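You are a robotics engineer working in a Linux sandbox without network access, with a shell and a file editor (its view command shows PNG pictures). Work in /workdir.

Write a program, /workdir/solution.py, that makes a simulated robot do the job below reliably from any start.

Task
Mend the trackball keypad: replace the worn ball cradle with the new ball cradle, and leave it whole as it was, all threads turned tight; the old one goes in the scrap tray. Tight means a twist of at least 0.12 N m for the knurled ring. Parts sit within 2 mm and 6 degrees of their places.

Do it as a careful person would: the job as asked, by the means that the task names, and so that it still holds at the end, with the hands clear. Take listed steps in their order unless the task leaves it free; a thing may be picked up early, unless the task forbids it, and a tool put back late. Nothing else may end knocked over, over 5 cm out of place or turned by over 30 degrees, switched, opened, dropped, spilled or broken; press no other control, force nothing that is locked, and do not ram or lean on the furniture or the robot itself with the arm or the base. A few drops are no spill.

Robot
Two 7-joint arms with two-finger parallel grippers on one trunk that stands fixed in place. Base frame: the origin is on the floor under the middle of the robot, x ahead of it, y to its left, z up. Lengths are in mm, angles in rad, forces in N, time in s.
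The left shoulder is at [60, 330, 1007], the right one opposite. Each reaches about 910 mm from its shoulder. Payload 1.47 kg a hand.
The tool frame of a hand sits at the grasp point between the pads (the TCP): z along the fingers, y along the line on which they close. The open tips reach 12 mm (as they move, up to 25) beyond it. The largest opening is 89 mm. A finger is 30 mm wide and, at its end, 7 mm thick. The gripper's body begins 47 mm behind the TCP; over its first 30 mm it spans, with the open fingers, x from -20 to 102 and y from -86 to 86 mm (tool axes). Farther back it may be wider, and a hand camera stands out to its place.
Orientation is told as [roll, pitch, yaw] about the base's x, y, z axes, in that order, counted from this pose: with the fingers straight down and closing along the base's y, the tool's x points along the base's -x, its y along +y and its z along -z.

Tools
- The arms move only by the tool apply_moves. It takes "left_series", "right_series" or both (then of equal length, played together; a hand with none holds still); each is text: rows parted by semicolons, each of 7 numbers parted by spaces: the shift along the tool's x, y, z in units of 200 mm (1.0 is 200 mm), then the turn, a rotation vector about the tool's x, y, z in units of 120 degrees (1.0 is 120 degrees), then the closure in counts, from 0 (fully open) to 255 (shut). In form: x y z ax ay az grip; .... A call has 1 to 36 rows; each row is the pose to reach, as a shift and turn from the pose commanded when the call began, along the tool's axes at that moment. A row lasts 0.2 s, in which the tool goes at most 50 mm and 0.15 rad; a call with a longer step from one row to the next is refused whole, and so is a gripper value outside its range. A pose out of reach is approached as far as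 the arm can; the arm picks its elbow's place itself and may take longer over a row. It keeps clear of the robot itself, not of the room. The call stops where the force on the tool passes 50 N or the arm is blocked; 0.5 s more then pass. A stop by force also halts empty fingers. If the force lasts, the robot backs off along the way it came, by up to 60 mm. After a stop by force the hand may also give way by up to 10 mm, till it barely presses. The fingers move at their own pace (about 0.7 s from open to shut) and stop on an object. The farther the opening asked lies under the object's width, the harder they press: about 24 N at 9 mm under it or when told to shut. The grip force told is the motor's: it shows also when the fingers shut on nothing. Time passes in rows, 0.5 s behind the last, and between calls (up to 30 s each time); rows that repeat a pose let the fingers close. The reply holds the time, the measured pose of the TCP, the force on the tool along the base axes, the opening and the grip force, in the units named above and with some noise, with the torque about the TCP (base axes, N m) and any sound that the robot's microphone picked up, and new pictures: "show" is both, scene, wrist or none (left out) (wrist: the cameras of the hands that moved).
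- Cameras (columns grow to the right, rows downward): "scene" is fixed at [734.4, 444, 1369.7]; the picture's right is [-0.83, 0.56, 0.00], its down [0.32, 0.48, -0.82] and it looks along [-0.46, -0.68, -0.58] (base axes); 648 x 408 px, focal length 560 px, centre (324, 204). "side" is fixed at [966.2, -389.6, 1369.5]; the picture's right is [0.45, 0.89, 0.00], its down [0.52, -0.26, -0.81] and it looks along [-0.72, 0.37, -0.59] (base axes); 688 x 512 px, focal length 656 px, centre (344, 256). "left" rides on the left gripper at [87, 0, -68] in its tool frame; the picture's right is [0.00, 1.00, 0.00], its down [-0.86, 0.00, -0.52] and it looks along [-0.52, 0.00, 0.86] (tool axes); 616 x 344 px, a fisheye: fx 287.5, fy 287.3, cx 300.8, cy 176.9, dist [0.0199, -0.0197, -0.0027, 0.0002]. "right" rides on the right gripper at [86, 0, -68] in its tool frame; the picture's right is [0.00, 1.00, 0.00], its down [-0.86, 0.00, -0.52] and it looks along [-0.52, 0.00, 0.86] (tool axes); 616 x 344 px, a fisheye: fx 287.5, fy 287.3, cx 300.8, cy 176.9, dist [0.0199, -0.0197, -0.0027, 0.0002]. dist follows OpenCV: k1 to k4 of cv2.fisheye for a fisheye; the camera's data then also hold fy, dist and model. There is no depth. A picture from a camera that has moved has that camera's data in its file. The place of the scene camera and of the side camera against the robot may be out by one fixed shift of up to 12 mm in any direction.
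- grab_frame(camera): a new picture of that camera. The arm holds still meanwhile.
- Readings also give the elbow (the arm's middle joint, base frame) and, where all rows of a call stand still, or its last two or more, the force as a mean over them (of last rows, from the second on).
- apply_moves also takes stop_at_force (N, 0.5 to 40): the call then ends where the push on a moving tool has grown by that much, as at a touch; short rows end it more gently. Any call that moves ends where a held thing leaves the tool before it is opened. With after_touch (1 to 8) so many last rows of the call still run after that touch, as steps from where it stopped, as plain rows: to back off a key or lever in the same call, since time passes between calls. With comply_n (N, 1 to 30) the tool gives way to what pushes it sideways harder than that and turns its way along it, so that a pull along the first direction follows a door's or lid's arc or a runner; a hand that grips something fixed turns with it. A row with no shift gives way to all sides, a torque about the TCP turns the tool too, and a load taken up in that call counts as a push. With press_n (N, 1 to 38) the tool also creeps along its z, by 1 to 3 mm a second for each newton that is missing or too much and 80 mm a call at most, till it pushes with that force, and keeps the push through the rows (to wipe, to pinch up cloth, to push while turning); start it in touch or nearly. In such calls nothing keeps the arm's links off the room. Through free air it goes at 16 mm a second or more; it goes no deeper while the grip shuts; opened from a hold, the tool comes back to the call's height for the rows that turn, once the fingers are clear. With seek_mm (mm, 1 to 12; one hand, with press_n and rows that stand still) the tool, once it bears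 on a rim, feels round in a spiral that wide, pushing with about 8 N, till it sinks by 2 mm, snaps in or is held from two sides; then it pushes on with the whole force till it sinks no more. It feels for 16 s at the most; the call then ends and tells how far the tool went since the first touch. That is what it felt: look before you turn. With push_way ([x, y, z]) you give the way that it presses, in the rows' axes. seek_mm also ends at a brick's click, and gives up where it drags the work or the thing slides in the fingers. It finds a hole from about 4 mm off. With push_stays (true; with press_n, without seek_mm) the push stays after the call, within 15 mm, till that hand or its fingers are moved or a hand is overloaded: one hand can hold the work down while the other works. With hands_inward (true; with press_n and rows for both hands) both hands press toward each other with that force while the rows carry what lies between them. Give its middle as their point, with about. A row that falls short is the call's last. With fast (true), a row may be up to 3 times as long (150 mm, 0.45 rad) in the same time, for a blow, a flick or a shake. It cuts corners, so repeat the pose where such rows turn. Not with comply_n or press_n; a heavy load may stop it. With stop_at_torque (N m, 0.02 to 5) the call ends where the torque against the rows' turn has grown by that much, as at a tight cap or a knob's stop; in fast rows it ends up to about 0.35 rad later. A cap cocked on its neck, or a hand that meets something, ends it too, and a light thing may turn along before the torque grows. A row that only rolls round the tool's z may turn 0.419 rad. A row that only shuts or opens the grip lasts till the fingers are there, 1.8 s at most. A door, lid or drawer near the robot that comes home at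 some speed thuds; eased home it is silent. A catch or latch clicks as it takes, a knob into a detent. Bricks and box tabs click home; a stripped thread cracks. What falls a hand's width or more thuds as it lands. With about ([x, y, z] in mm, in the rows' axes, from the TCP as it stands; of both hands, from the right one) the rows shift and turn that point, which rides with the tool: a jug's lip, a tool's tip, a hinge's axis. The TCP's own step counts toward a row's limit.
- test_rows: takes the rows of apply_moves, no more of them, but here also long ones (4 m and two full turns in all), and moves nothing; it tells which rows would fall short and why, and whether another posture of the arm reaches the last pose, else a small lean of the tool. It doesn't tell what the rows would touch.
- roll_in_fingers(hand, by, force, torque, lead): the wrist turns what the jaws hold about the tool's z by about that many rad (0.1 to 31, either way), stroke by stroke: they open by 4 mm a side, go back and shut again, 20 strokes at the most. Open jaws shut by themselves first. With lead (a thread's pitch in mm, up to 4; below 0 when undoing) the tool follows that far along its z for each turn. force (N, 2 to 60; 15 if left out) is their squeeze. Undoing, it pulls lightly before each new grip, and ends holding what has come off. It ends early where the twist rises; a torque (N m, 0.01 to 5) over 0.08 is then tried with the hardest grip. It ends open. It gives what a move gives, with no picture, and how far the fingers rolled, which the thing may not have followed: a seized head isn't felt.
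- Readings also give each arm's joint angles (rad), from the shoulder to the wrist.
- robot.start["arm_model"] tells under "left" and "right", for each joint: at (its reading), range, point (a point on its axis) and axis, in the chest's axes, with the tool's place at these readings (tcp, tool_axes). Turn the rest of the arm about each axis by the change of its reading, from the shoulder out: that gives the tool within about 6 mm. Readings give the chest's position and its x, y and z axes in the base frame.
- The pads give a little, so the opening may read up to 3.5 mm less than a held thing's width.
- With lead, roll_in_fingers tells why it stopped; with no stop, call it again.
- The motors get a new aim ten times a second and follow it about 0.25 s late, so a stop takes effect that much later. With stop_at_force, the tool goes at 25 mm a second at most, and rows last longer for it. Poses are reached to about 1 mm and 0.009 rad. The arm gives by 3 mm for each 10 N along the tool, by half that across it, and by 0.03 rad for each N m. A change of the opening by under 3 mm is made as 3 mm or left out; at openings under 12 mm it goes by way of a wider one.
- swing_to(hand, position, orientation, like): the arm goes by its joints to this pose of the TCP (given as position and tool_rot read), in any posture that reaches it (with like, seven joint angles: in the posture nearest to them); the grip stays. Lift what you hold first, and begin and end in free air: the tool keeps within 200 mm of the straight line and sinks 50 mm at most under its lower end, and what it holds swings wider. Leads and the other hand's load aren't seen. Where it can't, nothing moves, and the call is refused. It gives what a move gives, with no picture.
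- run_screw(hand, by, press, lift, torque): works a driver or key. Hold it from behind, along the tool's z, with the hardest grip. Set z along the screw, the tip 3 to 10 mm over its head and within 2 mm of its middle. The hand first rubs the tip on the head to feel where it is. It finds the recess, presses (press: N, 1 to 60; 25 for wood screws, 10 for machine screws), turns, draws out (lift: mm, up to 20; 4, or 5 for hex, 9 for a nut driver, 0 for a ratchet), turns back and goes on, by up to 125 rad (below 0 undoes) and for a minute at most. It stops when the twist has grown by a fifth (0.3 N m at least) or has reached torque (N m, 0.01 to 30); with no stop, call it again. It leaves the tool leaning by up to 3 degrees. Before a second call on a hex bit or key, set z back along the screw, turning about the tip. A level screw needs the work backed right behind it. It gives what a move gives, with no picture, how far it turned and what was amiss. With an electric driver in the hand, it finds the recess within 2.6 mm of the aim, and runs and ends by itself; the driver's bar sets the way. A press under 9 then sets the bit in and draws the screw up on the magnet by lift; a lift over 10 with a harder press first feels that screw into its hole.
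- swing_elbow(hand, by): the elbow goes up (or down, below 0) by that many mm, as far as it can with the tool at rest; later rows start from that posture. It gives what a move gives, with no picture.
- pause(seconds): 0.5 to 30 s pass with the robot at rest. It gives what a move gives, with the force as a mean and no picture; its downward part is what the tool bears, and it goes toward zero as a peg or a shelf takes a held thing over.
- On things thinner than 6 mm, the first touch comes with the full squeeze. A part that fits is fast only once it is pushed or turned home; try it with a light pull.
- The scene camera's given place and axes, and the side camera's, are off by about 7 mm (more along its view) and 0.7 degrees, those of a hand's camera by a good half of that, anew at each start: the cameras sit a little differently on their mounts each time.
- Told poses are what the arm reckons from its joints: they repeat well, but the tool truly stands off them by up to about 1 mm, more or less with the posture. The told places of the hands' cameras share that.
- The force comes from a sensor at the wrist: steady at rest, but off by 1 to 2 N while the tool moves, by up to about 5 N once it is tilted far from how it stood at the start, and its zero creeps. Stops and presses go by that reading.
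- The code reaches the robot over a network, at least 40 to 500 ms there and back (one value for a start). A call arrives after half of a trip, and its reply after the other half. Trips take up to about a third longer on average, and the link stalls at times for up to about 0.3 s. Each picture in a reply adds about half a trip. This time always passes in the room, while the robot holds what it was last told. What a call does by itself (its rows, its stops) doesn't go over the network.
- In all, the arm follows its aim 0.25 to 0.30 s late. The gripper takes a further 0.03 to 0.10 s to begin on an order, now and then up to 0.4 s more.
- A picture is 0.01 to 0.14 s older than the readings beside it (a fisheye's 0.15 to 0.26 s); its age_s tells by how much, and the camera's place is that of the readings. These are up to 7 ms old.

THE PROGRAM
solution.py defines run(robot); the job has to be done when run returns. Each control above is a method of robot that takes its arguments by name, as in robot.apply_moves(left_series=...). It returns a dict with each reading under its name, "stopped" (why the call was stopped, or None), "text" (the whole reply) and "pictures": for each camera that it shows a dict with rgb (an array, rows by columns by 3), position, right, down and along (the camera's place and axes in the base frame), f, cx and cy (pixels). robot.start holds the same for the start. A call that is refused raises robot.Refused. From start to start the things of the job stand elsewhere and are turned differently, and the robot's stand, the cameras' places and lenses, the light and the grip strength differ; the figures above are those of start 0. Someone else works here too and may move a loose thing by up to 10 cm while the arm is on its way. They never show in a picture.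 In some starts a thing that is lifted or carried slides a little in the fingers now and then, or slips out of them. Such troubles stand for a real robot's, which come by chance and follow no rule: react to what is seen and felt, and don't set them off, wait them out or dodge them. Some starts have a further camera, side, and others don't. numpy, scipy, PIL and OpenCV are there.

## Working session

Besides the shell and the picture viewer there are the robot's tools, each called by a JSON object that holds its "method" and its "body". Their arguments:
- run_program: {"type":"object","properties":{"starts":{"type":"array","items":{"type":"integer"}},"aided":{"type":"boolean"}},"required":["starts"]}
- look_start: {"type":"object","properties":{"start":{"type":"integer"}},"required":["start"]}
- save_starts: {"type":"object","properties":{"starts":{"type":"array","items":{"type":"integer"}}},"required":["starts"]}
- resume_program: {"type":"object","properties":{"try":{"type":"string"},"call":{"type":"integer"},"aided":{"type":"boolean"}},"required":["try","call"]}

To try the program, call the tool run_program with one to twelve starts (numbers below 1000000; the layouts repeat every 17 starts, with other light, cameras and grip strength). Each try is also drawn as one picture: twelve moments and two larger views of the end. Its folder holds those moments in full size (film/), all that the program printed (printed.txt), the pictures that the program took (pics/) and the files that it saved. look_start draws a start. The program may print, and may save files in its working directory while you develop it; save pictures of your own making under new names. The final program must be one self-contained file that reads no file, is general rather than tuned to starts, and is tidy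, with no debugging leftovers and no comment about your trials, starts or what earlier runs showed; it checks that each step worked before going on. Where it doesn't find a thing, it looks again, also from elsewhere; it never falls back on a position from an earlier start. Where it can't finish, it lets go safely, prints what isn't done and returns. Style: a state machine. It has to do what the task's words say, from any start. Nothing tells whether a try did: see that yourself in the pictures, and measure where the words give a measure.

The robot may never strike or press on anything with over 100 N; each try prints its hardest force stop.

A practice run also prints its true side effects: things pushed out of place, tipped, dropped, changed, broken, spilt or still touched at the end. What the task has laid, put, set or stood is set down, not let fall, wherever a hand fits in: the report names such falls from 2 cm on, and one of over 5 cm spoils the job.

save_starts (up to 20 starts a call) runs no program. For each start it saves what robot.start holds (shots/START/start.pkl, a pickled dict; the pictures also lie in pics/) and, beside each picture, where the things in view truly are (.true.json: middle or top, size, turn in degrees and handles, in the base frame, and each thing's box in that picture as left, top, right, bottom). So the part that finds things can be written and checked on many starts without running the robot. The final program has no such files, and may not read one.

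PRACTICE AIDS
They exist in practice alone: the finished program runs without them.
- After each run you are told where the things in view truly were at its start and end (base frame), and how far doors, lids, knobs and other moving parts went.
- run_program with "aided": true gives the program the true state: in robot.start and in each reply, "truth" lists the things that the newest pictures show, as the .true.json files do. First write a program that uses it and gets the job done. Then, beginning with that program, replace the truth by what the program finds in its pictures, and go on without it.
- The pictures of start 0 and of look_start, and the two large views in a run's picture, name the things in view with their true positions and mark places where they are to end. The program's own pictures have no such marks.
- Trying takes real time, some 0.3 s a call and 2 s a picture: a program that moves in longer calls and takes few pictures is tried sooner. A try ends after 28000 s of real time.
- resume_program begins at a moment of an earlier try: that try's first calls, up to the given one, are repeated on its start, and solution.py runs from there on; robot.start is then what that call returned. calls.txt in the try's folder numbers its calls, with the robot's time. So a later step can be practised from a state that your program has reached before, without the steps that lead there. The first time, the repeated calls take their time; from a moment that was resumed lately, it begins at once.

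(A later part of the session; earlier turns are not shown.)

```bash
cd /workdir && cat src/2_vision.py
```

```text
# ---------------------------------------------------------------------------------------------
# Seeing
# ---------------------------------------------------------------------------------------------

class View:
    """A hand camera's picture. `mount` corrects the camera's told place (shift, then turn);
    `screens` are sets of points whose hulls hide the scene: the fingers and what they hold."""

    def __init__(self, picture, mount, screens=()):
        self.picture, self.screens, self.masks = picture, screens, {}
        self.remount(mount)

    def remount(self, mount):
        told = np.array([self.picture[axis] for axis in ("right", "down", "along")], float).T
        self.axes = told @ Rotation.from_rotvec(mount[3:]).as_matrix()
        self.eye = np.array(self.picture["position"], float) + told @ mount[:3]

    def pixels(self, points):
        lens = self.picture
        ray = (points - self.eye) @ self.axes
        off_axis = np.hypot(ray[..., 0], ray[..., 1]) + 1e-9
        angle = np.arctan2(off_axis, ray[..., 2])
        bent = np.polyval([*lens["dist"][::-1], 1.0], np.minimum(angle, 1.3) ** 2) * angle / off_axis
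        return np.stack([lens["cx"] + lens["f"] * bent * ray[..., 0],
                         lens["cy"] + lens["fy"] * bent * ray[..., 1]], -1)

    @staticmethod
    def sample(image, pixels, mode=cv2.INTER_LINEAR):
        return cv2.remap(image, pixels.astype(np.float32), None, mode)

    @cached_property
    def balanced(self):
        """The picture with light and colour cast taken out, judged by the bench's wood."""
        rgb = np.asarray(self.picture["rgb"], np.float32) / 255
        hue, saturation, value = cv2.split(cv2.cvtColor(rgb, cv2.COLOR_RGB2HSV))
        wood = (hue > 10) & (hue < 55) & (saturation > 0.22) & (saturation < 0.6) & (value > 0.25)
        if wood.sum() < 2000:
            return rgb
        return rgb * (WOOD / np.median(rgb[wood], axis=0))

    @cached_property
    def hsv(self):
        hue, saturation, value = cv2.split(
            cv2.cvtColor(cv2.GaussianBlur(self.balanced, (0, 0), 0.8), cv2.COLOR_RGB2HSV))
        return np.where(hue > 300, hue - 360, hue), saturation, value

    @cached_property
    def slopes(self):
        lab = cv2.cvtColor(np.clip(self.balanced * 0.8, 0, 1), cv2.COLOR_RGB2Lab)
        lab = cv2.GaussianBlur(lab, (0, 0), 0.7)
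        return cv2.Sobel(lab, -1, 1, 0) / 8, cv2.Sobel(lab, -1, 0, 1) / 8

    @cached_property
    def clear(self):
        """1 where the picture shows the scene, 0 on the hand and beyond the lens's circle."""
        rows, columns = np.indices(self.balanced.shape[:2])
        lens = self.picture
        clear = np.uint8(np.hypot(columns - lens["cx"], rows - lens["cy"]) < 1.04 * lens["f"])
        for screen in self.screens:
            cv2.fillConvexPoly(clear, cv2.convexHull(np.int32(self.pixels(screen))), 0)
        return np.float32(clear)

    def mask(self, colour):
        """How well each pixel has this colour, from 0 to 1."""
        if colour not in self.masks:
            mask = 1.0
            for channel, (low, high), soft in zip(self.hsv, COLOURS[colour], (6, 0.06, 0.06)):
                mask = mask * np.clip(np.minimum(channel - low, high - channel) / soft + 0.5, 0, 1)
            self.masks[colour] = np.float32(mask)
        return self.masks[colour]

    def trace(self, arcs, feet, axis=UP, spacing=2.5):
        """Points and tangents of arcs, one row for each place of the part's foot."""
        feet = np.atleast_2d(feet)[:, None]
        toward = self.eye - feet
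        near = unit(toward - (toward @ axis)[..., None] * axis)
        side = np.cross(axis, near)
        points, tangents = [], []
        for arc in arcs:
            span = np.radians(arc.stop - arc.start)
            count = round(max(arc.radius, 8) * span / spacing) + 1
            angles = np.radians(arc.start) + span * (np.arange(count) + 0.5) / count
            angles = np.r_[-angles, angles][:, None]
            centre, first, radius = feet + arc.height * axis, near, arc.radius
            if arc.sphere:
                sight = self.eye - centre
                share = radius / np.linalg.norm(sight, axis=-1, keepdims=True)
                centre, first = centre + sight * share ** 2, np.cross(side, unit(sight))
                radius = radius * np.sqrt(1 - share ** 2)
            points.append(centre + radius * (first * np.cos(angles) + side * np.sin(angles)))
            tangents.append(side * np.cos(angles) - first * np.sin(angles))
        return np.concatenate(points, 1), np.concatenate(tangents, 1)

    def edge_score(self, arcs, feet, axis=UP):
        """How sharply the picture changes across these arcs."""
        points, tangents = self.trace(arcs, feet, axis)
        pixels = self.pixels(points)
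        along = unit(self.pixels(points + 0.1 * tangents) - pixels)
        right, down = (self.sample(slope, pixels, cv2.INTER_CUBIC) for slope in self.slopes)
        across = np.linalg.norm(right * along[..., 1:] - down * along[..., :1], axis=-1)
        return np.sqrt(across / (1 + across / 12)).mean(-1)

    def share(self, colours, arcs, feet):
        """The share of these arcs that is in view and has one of these colours."""
        pixels = self.pixels(self.trace(arcs, feet, spacing=7)[0])
        seen = self.sample(self.clear, pixels)
        tinted = np.max([self.sample(self.mask(colour), pixels) for colour in colours], axis=0)
        return (tinted * seen).mean(-1) / np.maximum(seen.mean(-1), 0.5)

    def likeness(self, part, feet):
        """How well a part's colour fills its faces and gives way to the ground round it, up to 1."""
        if part is BALL:
            around = [part.edges[0]._replace(radius=part.radius + 4)]
        else:
            around = [Arc(part.radius + 4, part.height, 90, 180), Arc(part.radius + 5, 0, 0, 90)]
        grounds = [colour for colour in ("wood", "green", "blue", "red") if colour != part.colour]
        return self.share([part.colour], part.faces, feet) * self.share(grounds, around, feet)

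    def shows_neck(self, neck):
        """Whether something round stands on the keypad's green at this place."""
        outside, inside = (self.share([KEYPAD.colour], [arc], neck)[0] for arc in
                           (Arc(NECK_RADIUS + 8, KEYPAD.rim, 0, 80), Arc(NECK_RADIUS - 4, NECK_TOP, 0, 80)))
        return outside - inside > 0.7


def climb(score, start, steps):
    """The nearest top of a score, and its value there."""
    simplex = np.vstack([start, start + np.diag(steps)])
    result = minimize(lambda x: -score(x), start, method="Nelder-Mead",
                      options={"initial_simplex": simplex, "xatol": 0.02, "fatol": 1e-3})
    return result.x, -result.fun


def fit_upright(view, arcs, foot, within):
    """Where an upright outline stands near `foot`, at that height, and how well it fits."""
    feet = with_height(grid(foot, within, 0.8).reshape(-1, 2), foot[2])
    best = feet[np.argmax(view.edge_score(arcs, feet))]
    xy, score = climb(lambda xy: view.edge_score(arcs, at_height(xy, foot[2]))[0], best[:2], [0.4, 0.4])
    return at_height(xy, foot[2]), score


def fit_stack(view, stack, neck):
    """The neck's axis near `neck`, the height of the ring if it is on it, and how well they fit."""
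    heights = np.arange(RING_TIGHT, RING.seat + 1, 0.5) if RING in stack else [RING_TIGHT]
    fits = [(*fit_upright(view, stack_edges(stack, height), neck, 10), height) for height in heights]
    neck, sharpness, height = max(fits, key=lambda fit: fit[1])
    return neck, height, sharpness


def find_part(view, part, centre, within, support):
    """The foot of a loose part round `centre`, or None. `support` gives the height it rests at."""
    places = grid(centre, within, 4.0).reshape(-1, 2)
    feet = with_height(places, support(places))
    tinted = cv2.dilate(view.mask(part.colour) * view.clear, np.ones((9, 9), np.uint8))
    on_top = view.pixels(view.trace(part.faces[:1], feet, spacing=30)[0])
    feet = feet[view.sample(tinted, on_top).mean(-1) > 0.6]
    if not len(feet):
        return None
    scores, best, found = view.likeness(part, feet), 0.0, None
    for _ in range(5):
        index = np.argmax(scores)
        if scores[index] < 0.25:
            break
        foot, sharpness = fit_upright(view, part.edges, feet[index], 5)
        tint = view.likeness(part, foot)[0]
        if tint > 0.55 and sharpness > 1.45 and tint * sharpness > best:
            best, found = tint * sharpness, foot
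        scores[gap(feet, feet[index]) < part.radius] = 0
    return found


def bearing_angle(view, foot):
    """Direction of one of the new cradle's three bearings, or None if they don't show."""
    angles = np.linspace(0, 2 * np.pi, 120, endpoint=False)
    circle = np.c_[np.cos(angles), np.sin(angles), 0 * angles]
    rings = foot + BEARING_HEIGHT * UP + (BEARING_RADIUS + np.arange(-3, 3.1))[:, None, None] * circle
    rgb = view.sample(view.balanced, view.pixels(rings))
    redness = ((rgb[..., 0] - rgb[..., 1]) / (rgb[..., 0] + rgb[..., 1] + 1e-6)).max(0)
    redness = np.where(redness > 0.15, redness, 0)
    if not redness.any():
        return None
    return np.angle(redness @ np.exp(3j * angles)) / 3


def plate_regions(plate, xy):
    """In a plate's own axes: where it has its colour, where not, its whole, and a band round it."""
    beyond = np.max(np.abs(xy) - plate.half, axis=-1)
    whole, band = beyond < 0, (beyond > 3) & (beyond < 18)
    if plate is not KEYPAD:
        return whole, band, whole, band
    return whole & ~on_keys(xy) & (gap(xy, NECK_AT) > 30), band | on_keys(xy), whole, band


def on_keys(xy):
    (x0, x1), (y0, y1), _ = KEYS
    return (xy[..., 0] > x0) & (xy[..., 0] < x1) & (xy[..., 1] > y0) & (xy[..., 1] < y1)


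def match_plate(view, plate, centre, within, step, yaws, bench):
    """Best place (x, y, yaw) of a plate within a square, and its score from 0 to 1."""
    size = np.hypot(*plate.half) + 20
    places = grid(centre, within + size, step)
    pixels = view.pixels(with_height(places, bench + plate.rim / 2))
    seen = view.sample(view.clear, pixels)
    tinted, wooden = (view.sample(view.mask(colour), pixels) * seen for colour in (plate.colour, "wood"))
    best = (None, 0.0)
    for yaw in yaws:
        shares, regions = [], np.float32(plate_regions(plate, turned(grid((0, 0), size, step), -yaw)))
        for image, region in zip((tinted, tinted, wooden, wooden), regions):
            area = np.maximum(cv2.matchTemplate(seen, region, cv2.TM_CCORR), 0.5 * region.sum())
            shares.append(cv2.matchTemplate(image, region, cv2.TM_CCORR) / area)
        scores = (shares[0] - shares[1]) * np.minimum(1.2 - 1.5 * shares[2], 1) * np.minimum(shares[3] / 0.6, 1)
        row, column = np.unravel_index(np.argmax(scores), scores.shape)
        if scores[row, column] > best[1]:
            margin = round(size / step)
            best = (np.r_[places[row + margin, column + margin], yaw], scores[row, column])
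    return best


def find_plate(view, plate, centre, within, bench):
    """Place (x, y, yaw) of a plate round `centre`, or None."""
    yaws = np.radians(np.arange(0, 360 if plate is KEYPAD else 180, 6))
    place, score = match_plate(view, plate, centre, within, 5.0, yaws, bench)
    if score < 0.4:
        return None
    place, score = match_plate(view, plate, place, 9, 1.5, place[2] + np.radians(np.arange(-6, 7)), bench)
    return place if score > 0.45 else None


def calibrate(views, arcs, foot):
    """The camera's mount, from views of one upright outline that stands near `foot`.
    Returns it with the outline's place and the greatest misfit of a view (pixels)."""
    mount, height = np.zeros(6), UP * np.mean([arc.height for arc in arcs])
    spread = np.r_[5.0, 5.0, 8.0, [0.008] * 3]
    for within in (22, 8, 3, 2):
        marks = []
        for view in views:
            view.remount(mount)
            marks.append(view.pixels(fit_upright(view, arcs, foot, within)[0] + height))

        def misfit(x):
            errors = []
            for view, mark in zip(views, marks):
                view.remount(x[:6])
                errors.extend(view.pixels(at_height(x[6:], foot[2]) + height) - mark)
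            return np.r_[errors, 0.3 * x[:6] / spread]

        result = least_squares(misfit, np.r_[mount, foot[:2]], x_scale=np.r_[spread, 5, 5], loss="soft_l1")
        mount, foot = result.x[:6], at_height(result.x[6:], foot[2])
    return mount, foot, np.abs(result.fun[:-6]).max()
```

```bash
cd /workdir && cat src/3_arm.py
```

```text
# ---------------------------------------------------------------------------------------------
# Moving
# ---------------------------------------------------------------------------------------------

STRAIGHT_DOWN = np.diag([-1.0, 1.0, -1.0])
TIPS = 23.0                 # poses are those of the point between the fingertips, so far past the TCP
TIP_REACH = ([0, 20, 34, 42, 48, 55, 60, 70, 89], [24.4, 25.2, 24.8, 24, 23, 22.1, 21.1, 18.9, 12.3])
FULL_OPENING = 89.0
WRIST_BEHIND, WRIST_ASIDE, WRIST_REACH = 270.0, 76.0, 638.0
GIVE = 0.15                 # mm that the hand gives for each newton across it
LEANS = np.radians([0, 3, 6, 9, 12, 15])
SWING = (0.25, 1.55)        # how far the hand may turn inward from the line shoulder - hand
FEEL = 0.7                  # mm a row where a touch is expected
MAX_ROWS = 36


def attitude(yaw, lean=0.0):
    """Tool axes with the fingers down, leaning outward about the line on which they close."""
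    return Rotation.from_euler("yz", [-lean, yaw]).as_matrix() @ STRAIGHT_DOWN


def turn_between(first, second):
    """The rotation vector from one set of axes to another, in the first one's terms."""
    return Rotation.from_matrix(first.T @ second).as_rotvec()


def tip_excess(width):
    """How far the fingertips reach past the TIPS point at this opening."""
    return np.interp(width, *TIP_REACH) - TIPS


class Arm:
    """One arm with its gripper and its camera."""

    def __init__(self, robot, name):
        self.robot, self.name, self.reading = robot, name, robot.start
        self.side = 1 if name == "left" else -1
        self.shoulder = np.add(robot.start["chest position"], robot.start["arm_model"][name]["point"][0])
        self.aim, self.aim_axes = self.point, self.axes     # the commanded pose, which rows start from
        self.opening = self.width
        self.mount, self.calibrated = np.zeros(6), False
        self.part = self.foot_in_hand = self.axis_in_hand = None

    # Readings

    def read(self, name):
        return np.array(self.reading[f"{self.name}_{name}"], float)

    @property
    def axes(self):
        return Rotation.from_euler("xyz", self.read("tool_rot")).as_matrix() @ STRAIGHT_DOWN

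    @property
    def point(self):
        return self.read("position") + TIPS * self.axes[:, 2]

    @property
    def width(self):
        return float(self.read("gripper_width"))

    @property
    def force(self):
        return self.read("contact_force")

    @property
    def twist(self):
        return self.read("wrist_torque")[2]

    @property
    def foot(self):
        """Where the foot of the held part is."""
        return self.point + self.axes @ self.foot_in_hand

    def miss(self, pose):
        """How far the hand is from a pose, with a turn of 0.01 rad counted as a millimetre."""
        return np.linalg.norm(np.r_[self.point - pose[0], 100 * turn_between(pose[1], self.axes)])

    # Reach

    def yaw_at(self, place, swing=SWING[0]):
        return np.arctan2(*(np.asarray(place)[:2] - self.shoulder[:2])[::-1]) + self.side * swing

    def reaches(self, points, axes):
        wrist = points - WRIST_BEHIND * axes[:, 2] - self.shoulder
        along = wrist @ axes[:, 2]
        aside = np.sqrt(np.sum(wrist ** 2, axis=-1) - along ** 2) - WRIST_ASIDE
        return np.hypot(along, aside) <= WRIST_REACH

    def lean_for(self, *poses):
        """The least lean with which the hand gets to all these (point, yaw), or None."""
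        for lean in LEANS:
            if all(self.reaches(point, attitude(yaw, lean)) for point, yaw in poses):
                return lean
        return None

    # Motion

    def move(self, points, axes=None, step=40.0, turn_step=0.13, settle=0, show=False, **stops):
        """Go through points while turning to these axes. Returns whether one of the stops ended
        the way. Raises Trouble if the hand is hindered otherwise, or loses what it holds."""
        corners, first_axes = np.vstack([self.aim, points]), self.aim_axes
        way = np.r_[0, np.cumsum(np.linalg.norm(np.diff(corners, axis=0), axis=1) + 1e-6)]
        turn = turn_between(first_axes, first_axes if axes is None else axes)

        def pose_at(share):
            return (np.array([np.interp(share * way[-1], way, line) for line in corners.T]),
                    first_axes @ Rotation.from_rotvec(share * turn).as_matrix())

        count = int(np.ceil(max(way[-1] / step, np.linalg.norm(turn) / turn_step)))
        poses = [pose_at(min(row / count, 1)) for row in range(1, count + settle + 1)]
        stopped = False
        while poses and not stopped:
            stopped = self.play(poses[:MAX_ROWS], show and len(poses) <= MAX_ROWS, stops)
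            poses = poses[MAX_ROWS:]
        if stopped:
            self.aim, self.aim_axes = min(map(pose_at, np.linspace(0, 1, 10 * count + 1)), key=self.miss)
        astray = self.miss((self.aim, self.aim_axes)) > 8
        if astray or (way[-1] > 25 and not stopped):
            self.adopt_reading(1.0 if astray else 0.2)
        if self.part and self.width < self.part.held - 5:
            name, self.part = self.part.name, None
            raise Trouble(f"the {name} slipped out of the fingers")
        if astray or (stopped and not stops):
            raise Trouble(f"the {self.name} hand didn't get to its aim")
        return stopped

    def play(self, poses, show, stops):
        """One call of rows. Returns whether it was stopped."""
        closure = round(255 * np.clip(1 - self.opening / FULL_OPENING, 0, 1))
        origin, rows = self.aim - TIPS * self.aim_axes[:, 2], []
        for point, axes in poses:
            shift = (point - TIPS * axes[:, 2] - origin) @ self.aim_axes / 200
            turn = turn_between(self.aim_axes, axes) / np.radians(120)
            rows.append(" ".join(f"{value:.5f}" for value in (*shift, *turn)) + f" {closure}")
        self.reading = self.robot.apply_moves(
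            **{f"{self.name}_series": ";".join(rows)}, show="wrist" if show else "none", **stops)
        self.aim, self.aim_axes = poses[-1]
        return bool(self.reading["stopped"])

    def adopt_reading(self, share):
        """The commanded pose is only known through the readings: draw it toward them."""
        turn = share * turn_between(self.aim_axes, self.axes)
        self.aim = self.aim + share * (self.point - self.aim)
        self.aim_axes = self.aim_axes @ Rotation.from_rotvec(turn).as_matrix()

    def feel(self, by, force=2.0):
        """Creep up or down. Returns whether the hand met something."""
        return self.move(self.aim + by * UP, step=FEEL, stop_at_force=force)

    def set_opening(self, width):
        self.opening = min(width, FULL_OPENING)
        self.move(self.aim, settle=1)

    def squeeze(self, part):
        self.set_opening(part.held - 10)
        if abs(self.width - part.held) > 2.5:
            raise Trouble(f"the fingers didn't find the {part.name}")

    def hold(self, part, foot):
        """Note that the shut fingers hold this upright part, which they have centred between them."""
        self.part, self.axis_in_hand = part, UP @ self.axes
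        self.foot_in_hand = (foot - self.point) @ self.axes * [1, 0, 1]

    def release(self):
        self.part = None
        self.set_opening(self.width + 10)

    # Pictures

    def look(self, points=None, axes=None, step=40.0):
        self.move(self.aim if points is None else points, axes, step, settle=2, show=True)
        return self.view(self.reading["pictures"][self.name])

    def view(self, picture):
        half, reach = self.width / 2, tip_excess(self.width) + 3
        finger = [(x, y, z) for x in (-18, 18) for y, z in
                  ((half - 3, reach), (half + 11, reach), (half - 3, -40), (half + 32, -36), (95, -75), (0, -95))]
        screens = [self.point + (np.array(finger) * [1, side, 1]) @ self.axes.T for side in (1, -1)]
        view = View(picture, self.mount, screens)
        if self.part:
            hull = [Arc(self.part.radius + 4, height) for height in (0, self.part.height)]
            screens.append(view.trace(hull, self.foot, self.axes @ self.axis_in_hand)[0][0])
        return view

    def sight_in_hand(self, view):
        """Measure how the held part sits, as this camera sees it. Returns whether it is as it was taken."""
        part, axes, point = self.part, self.axes, self.point
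        middle = self.foot_in_hand + self.axis_in_hand * part.height / 2
        tilts = part is not BALL

        def placed(shifts, pitch):
            axis = Rotation.from_rotvec([0, np.radians(pitch * tilts), 0]).apply(self.axis_in_hand)
            return middle + shifts - axis * part.height / 2, axis

        def score(shifts, pitch):
            feet, axis = placed(shifts, pitch)
            return view.edge_score(part.edges, point + feet @ axes.T, axes @ axis)

        in_pads = grid((0, 0), 10, 1.0).reshape(-1, 2)
        shifts = np.vstack([np.insert(in_pads, 1, across, axis=1) for across in (-1, 0, 1)])
        pitches = np.arange(-25.0, 26, 5) if tilts else [0.0]
        scores = [score(shifts, pitch) * (1 - 0.005 * abs(pitch) - 0.01 * np.linalg.norm(shifts, axis=1))
                  for pitch in pitches]
        row, column = np.unravel_index(np.argmax(scores), np.shape(scores))
        free, _ = climb(lambda x: score(x[:3], x[3])[0], np.r_[shifts[column], pitches[row]], [0.5, 0.5, 0.5, 1.5])
        # If it hasn't slid, its height in the hand is known, and the rest can be had more exactly.
        level, _ = climb(lambda xy: score(np.r_[xy, 0], 0)[0], np.array([free[0] + free[2], free[1]]), [0.3, 0.3])
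        steady = abs(level[0]) < 1.5 and np.linalg.norm(free[:3]) < 3.0 and abs(free[3] * tilts) < 4.5
        self.foot_in_hand, self.axis_in_hand = placed(np.r_[level, 0], 0) if steady else placed(free[:3], free[3])
        return steady
```

```bash
cd /workdir && sed -n 1,330p src/4_job.py
```

```text
# ---------------------------------------------------------------------------------------------
# The job
# ---------------------------------------------------------------------------------------------

ASIDE, NECK = "a free spot on the bench", "the keypad's neck"
STEPS = ((RING, ASIDE), (COLLAR, ASIDE), (BALL, PARTS_DISH), (WORN_CRADLE, SCRAP_TRAY),
         (NEW_CRADLE, NECK), (BALL, NECK), (COLLAR, NECK), (RING, NECK))
TRIES = 8                   # for each step

# Heights over the bench
CARRY = 42.0                # of a carried part's foot, at the least
TRAVEL = 76.0               # of empty fingertips
OVERVIEW = 210.0
PARKED = 300.0

# Offsets from the aim that are tried in turn when a part catches on a rim
PROBES = [np.zeros(3)] + [radius * np.array([np.cos(angle), np.sin(angle), 0])
                          for radius in (0.9, 1.7) for angle in np.radians([0, 180, 60, 240, 120, 300])]

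MAP_STEP = 4.0
MAP = grid((600, 0), 700, MAP_STEP)[:, 80:-90]      # the places on the map of the bare bench


class Repair:
    """The state machine. Each state is a method that returns the next one."""

    def __init__(self, robot):
        self.robot = robot
        self.arms = [Arm(robot, "right"), Arm(robot, "left")]
        self.steps, self.failures = list(STEPS), 0
        self.surveyed = self.tight = False
        # What is known of the bench
        self.bench = BENCH_GUESS
        self.bare = np.zeros(MAP.shape[:2], bool)
        self.plates = {}                                # plate: (x, y, yaw)
        self.loose = {}                                 # part: where its foot was last known
        self.neck = None                                # the neck's axis, at the bench's height
        self.stack = [WORN_CRADLE, BALL, COLLAR, RING]  # what is on the neck
        self.ring_height = RING_TIGHT
        # The carry under way
        self.goal = self.place_yaw = self.lean = None

    def run(self):
        state = self.survey
        while state:
            try:
                state = state()
            except (Trouble, self.robot.Refused) as trouble:
                print(f"{state.__name__}: {trouble}")
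                self.failures += 1
                if state == self.give_up:
                    return
                state = self.recover if self.failures <= TRIES + 2 else self.give_up

    # States

    def survey(self):
        """Find all that the job needs, and feel the height of the bench."""
        self.park(self.arms[self.arm is self.arms[0]])
        for plate in (KEYPAD, SCRAP_TRAY, PARTS_DISH):
            self.search_plate(plate)
        self.search_part(NEW_CRADLE)
        self.switch_to(self.best_arm(self.neck))
        arm = self.arm
        spot = self.find_room(self.neck, [arm])
        arm.opening = 48.0
        self.travel(spot + TRAVEL * UP, attitude(arm.yaw_at(spot)))
        if arm.move(spot + 10 * UP, step=5, stop_at_force=3):
            arm.move(arm.aim + 4 * UP)
        if not arm.feel(-50):
            raise Trouble("the bench wasn't felt")
        self.bench = self.neck[2] = arm.point[2] - tip_excess(arm.width)
        self.surveyed = True
        return self.plan

    def plan(self):
        """Choose what comes next."""
        if self.failures >= TRIES:
            return self.give_up
        if not self.surveyed:
            return self.survey
        if not self.steps:
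            return self.inspect if self.tight else self.tighten
        return self.unscrew if self.steps[0][0] is RING and RING in self.stack else self.fetch

    def unscrew(self):
        """Undo the ring stroke by stroke, till a light pull shows that it is free, and lift it off."""
        self.use(self.best_arm(self.neck))
        self.overview(self.neck)
        low, high = self.take_ring_station()
        arm, self.goal = self.arm, ASIDE
        to_go = (RING.seat - self.ring_height) * 2 * np.pi / THREAD_PITCH + 1.5
        self.regrip_ring(low)
        if self.stroke(low, low + 0.4, turn_step=0.04, stop_at_torque=0.45):
            raise Trouble("the ring doesn't come loose")
        while to_go > -16:
            unloaded = self.regrip_ring(low)[0]
            if self.stroke(low, high, stop_at_torque=0.15):
                raise Trouble("the ring turns stiffly")
            to_go -= high - low
            if to_go < 0:
                arm.hold(RING, self.neck + RING.seat * UP)
                if not arm.feel(4, force=3.5) and unloaded - arm.force[2] < 2.2:
                    self.lift_off(RING.entry - 2)
                    return self.set_down
                arm.release()
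        raise Trouble("the ring doesn't come off")

    def fetch(self):
        """Look at the part and at where it is to go, then take it."""
        part, self.goal = self.steps[0]
        source = self.neck if part in self.stack else self.loose[part]
        target = source if self.goal is ASIDE else self.neck if self.goal is NECK else self.plates[self.goal]
        arm = self.best_arm(source, target)
        if arm is None:
            arm, target, self.goal = self.best_arm(source), source, ASIDE
        self.use(arm)
        if self.goal is ASIDE:
            self.overview(source)
        foot, view = self.sight_part(part)
        swing, place_swing, self.lean = self.choose_grip(part, foot, view, target)
        self.place_yaw = arm.yaw_at(target, place_swing)
        if self.goal is NECK:
            self.sight_neck(place_swing)
        if self.goal is NECK or swing != SWING[0]:
            planned, foot = foot, self.sight_part(part, swing)[0]
            if gap(foot, planned) > 8 or gap(self.neck, target) > 8 and self.goal is NECK:
                raise Trouble("a thing has been moved")
        self.grasp(part, foot, arm.yaw_at(foot, swing))
        return self.insert if self.goal is NECK else self.set_down

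    def set_down(self):
        """Carry the held part to a free spot or to its tray, and set it down by touch."""
        arm, part = self.arm, self.arm.part
        if self.goal is ASIDE:
            target = self.find_room(arm.foot, [arm] if self.steps[0][1] is ASIDE or self.failures else self.arms)
            self.bare[gap(MAP, target) < 25] = False
            self.place_yaw = arm.yaw_at(target)
            view = self.carry(target)
        else:
            target, view = self.carry_to_tray(self.goal)
        if arm.sight_in_hand(view):
            arm.mount[0] -= 0.7 * arm.foot_in_hand[1]       # the part truly is midway between the fingers
        self.lower(target)
        return self.verify

    def insert(self):
        """Carry the held part to the neck and feel it into its seat."""
        arm, part = self.arm, self.arm.part
        seat = self.neck + part.seat * UP
        view = self.carry(seat)
        if not view.shows_neck(self.neck):
            raise Trouble("the keypad has been moved")
        if not arm.sight_in_hand(view) and self.failures < TRIES / 2:
            raise Trouble(f"the {part.name} has slid in the fingers")
        hand, height = seat - arm.aim_axes @ arm.foot_in_hand, part.entry + 2
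        if arm.move([at_height(hand, arm.aim[2]), hand + height * UP], step=3, stop_at_force=3):
            raise Trouble(f"the {part.name} met something over its seat")
        probes = list(PROBES)
        while probes:
            arm.move(hand + probes[0] + height * UP, step=1)
            if not arm.feel(-height - 3):
                raise Trouble(f"the seat of the {part.name} wasn't felt")
            left = arm.foot[2] - seat[2]
            if left < 1.6:
                arm.release()
                self.stack.append(part)
                return self.verify
            if left > height - 3.5:
                probes.pop(0)
            height = left + 2
            arm.move(arm.aim + 2 * UP, step=1)
        raise Trouble(f"the {part.name} doesn't go into its seat")

    def verify(self):
        """See that the part has ended where it was put."""
        part, goal = self.steps[0]
        if self.goal is NECK:
            seat = self.neck + part.seat * UP
            view = self.travel(at_height(self.arm.aim, self.bench + TRAVEL), self.arm.aim_axes, look=True)
            foot, sharpness = fit_upright(view, part.shown, seat, 6)
            if sharpness < 1.2 or gap(foot, seat) > 3.2:
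                self.steps.insert(0, (part, self.refuge(part)))
                raise Trouble(f"the {part.name} doesn't sit right")
        else:
            foot, view = self.sight_part(part)
            if self.goal is not ASIDE and not self.is_in(self.goal, foot, view):
                raise Trouble(f"the {part.name} isn't in the {self.goal.name}")
        if self.goal is goal:
            self.steps.pop(0)
            self.failures = 0
        return self.plan

    def tighten(self):
        """Run the ring down its thread, then creep on till the wrist reads the twist aimed at."""
        self.use(self.best_arm(self.neck))
        low, high = self.take_ring_station()
        arm = self.arm
        for _ in range(round(24 / (high - low))):
            self.regrip_ring(high)
            if self.stroke(high, low, turn_step=0.1, stop_at_torque=0.1):
                break
        else:
            raise Trouble("the ring doesn't get tight")
        rest, twists = self.regrip_ring(high)[1], [0.0]
        for yaw in np.arange(high - 0.03, max(high - 0.8, low), -0.03):
            arm.move(arm.aim, attitude(yaw, self.lean))
            twists.append(arm.twist - rest)
            if min(twists[-2:]) >= AIM_TWIST or twists[-1] > 1.5 * AIM_TWIST:
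                break
        arm.release()
        if twists[-1] < TIGHT_TWIST:
            raise Trouble("the ring doesn't hold its twist")
        self.sight_neck()
        if self.ring_height > RING_TIGHT + 1.6:
            self.steps = [(RING, ASIDE), (RING, NECK)]
            raise Trouble("the ring is tight before it is down")
        print(f"The ring is tight at {twists[-1]:.2f} N m.")
        self.tight, self.failures = True, 0
        return self.plan

    def inspect(self):
        """See that the worn cradle is still in the scrap tray, and take the hands away."""
        self.use(self.best_arm(self.loose[WORN_CRADLE]))
        if not self.is_in(SCRAP_TRAY, *self.sight_part(WORN_CRADLE)):
            self.steps.append((WORN_CRADLE, SCRAP_TRAY))
            return self.plan
        self.park(self.arm)
        print("The keypad is mended, and the worn cradle is in the scrap tray.")
        return None

    def recover(self):
        """Get back to an empty, raised hand. A held part is laid aside, to be taken afresh."""
        arm = self.arm
        if arm.part and arm.part not in self.stack:
            self.goal = self.refuge(arm.part)
            return self.set_down
        if arm.opening < arm.width - 3:
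            arm.release()
        for part, _ in self.steps[:1]:
            if part not in self.stack:
                self.loose.setdefault(part, at_height(arm.point, self.bench))
        self.rise(arm)
        return self.plan

    def give_up(self):
        """Tell what isn't done, let go on whatever is under the hand, and take it away."""
        for part, goal in self.steps:
            print(f"Not done: the {part.name} to {getattr(goal, 'name', goal)}.")
        print("Not done: the last look at the scrap tray." if self.tight else "Not done: tightening the ring.")
        if self.arm.part:
            self.arm.move(at_height(self.arm.aim, self.bench), step=2, stop_at_force=2)
        self.arm.release()
        self.park(self.arm)
        return None

    # What is known of the bench

    def note_plate(self, plate, place):
        if place is not None:
            self.plates[plate] = place
            if plate is KEYPAD:
                self.neck = at_height(place[:2] + turned(NECK_AT, place[2]), self.bench)
        return place is not None

    def on_plate(self, plate, places):
        """Places in a plate's own axes, and how far they are beyond its edge."""
        place = self.plates[plate]
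        own = turned(places[..., :2] - place[:2], -place[2])
        return own, np.max(np.abs(own) - plate.half, axis=-1)

    def support(self, places):
        """Height of the bench, tray or keypad at these places."""
        heights = np.zeros(places.shape[:-1])
        for plate in self.plates:
            own, beyond = self.on_plate(plate, places)
            heights[beyond < 0] = plate.rim
            heights[beyond < -TRAY_WALL] = plate.floor
            if plate is KEYPAD:
                heights[on_keys(own)] = KEYS[2]
        return self.bench + heights

    def tops(self, places):
        """Height of all that is known to stand at these places."""
        heights = self.support(places)
        stack_top = max([NECK_TOP] + [part.seat + part.height for part in self.stack])
        heights[gap(places, self.neck) < NECK_RADIUS] = self.bench + stack_top
        for part, foot in self.loose.items():
            heights[gap(places, foot) < part.radius] = foot[2] + part.height
        return heights

    @staticmethod
    def refuge(part):
        """Where a part can wait: the ball would roll off the bench."""
        return PARTS_DISH if part is BALL else ASIDE

    def is_in(self, tray, foot, view):
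        self.note_plate(tray, find_plate(view, tray, foot, 60, self.bench))
        return self.on_plate(tray, foot)[1] < -15

    def free_spot(self, near, arms):
        """The nearest bare spot with room for a part and the fingers that these arms reach, or None.
        It lies in line with the keypad and the trays: off the bench's edge and off what stands behind."""
        places = with_height(MAP, self.bench)
        room = cv2.distanceTransform(np.pad(np.uint8(self.bare), 1), cv2.DIST_L2, 5)[1:-1, 1:-1] * MAP_STEP
        for part, foot in self.loose.items():
            room = np.minimum(room, gap(MAP, foot) - part.radius)
        depths = [place[0] for place in (self.neck, *self.plates.values())]
        good = (room > 36) & (gap(MAP, self.neck) > 95)
        good &= (MAP[..., 0] > min(depths) - 30) & (MAP[..., 0] < max(depths) + 10)
        for arm in arms:
            good &= arm.reaches(places + (TRAVEL + 10) * UP, STRAIGHT_DOWN)
        cost = np.where(good, gap(MAP, near) + 6 * np.maximum(62 - room, 0) + 30 * np.maximum(46 - room, 0), np.inf)
        return places[np.unravel_index(np.argmin(cost), cost.shape)] if good.any() else None

    def find_room(self, near, arms):
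        """A free spot, looked for over more of the bench if the map shows none."""
        views = self.sweep(near)
        while (spot := self.free_spot(near, arms)) is None:
            if next(views, None) is None:
                raise Trouble("there is no free spot on the bench")
        return spot

    # Choosing arms and grips

    def best_arm(self, *places):
        """The arm that works best at all these places, or None if no arm reaches them all."""
        costs = {}
        for arm in self.arms:
```

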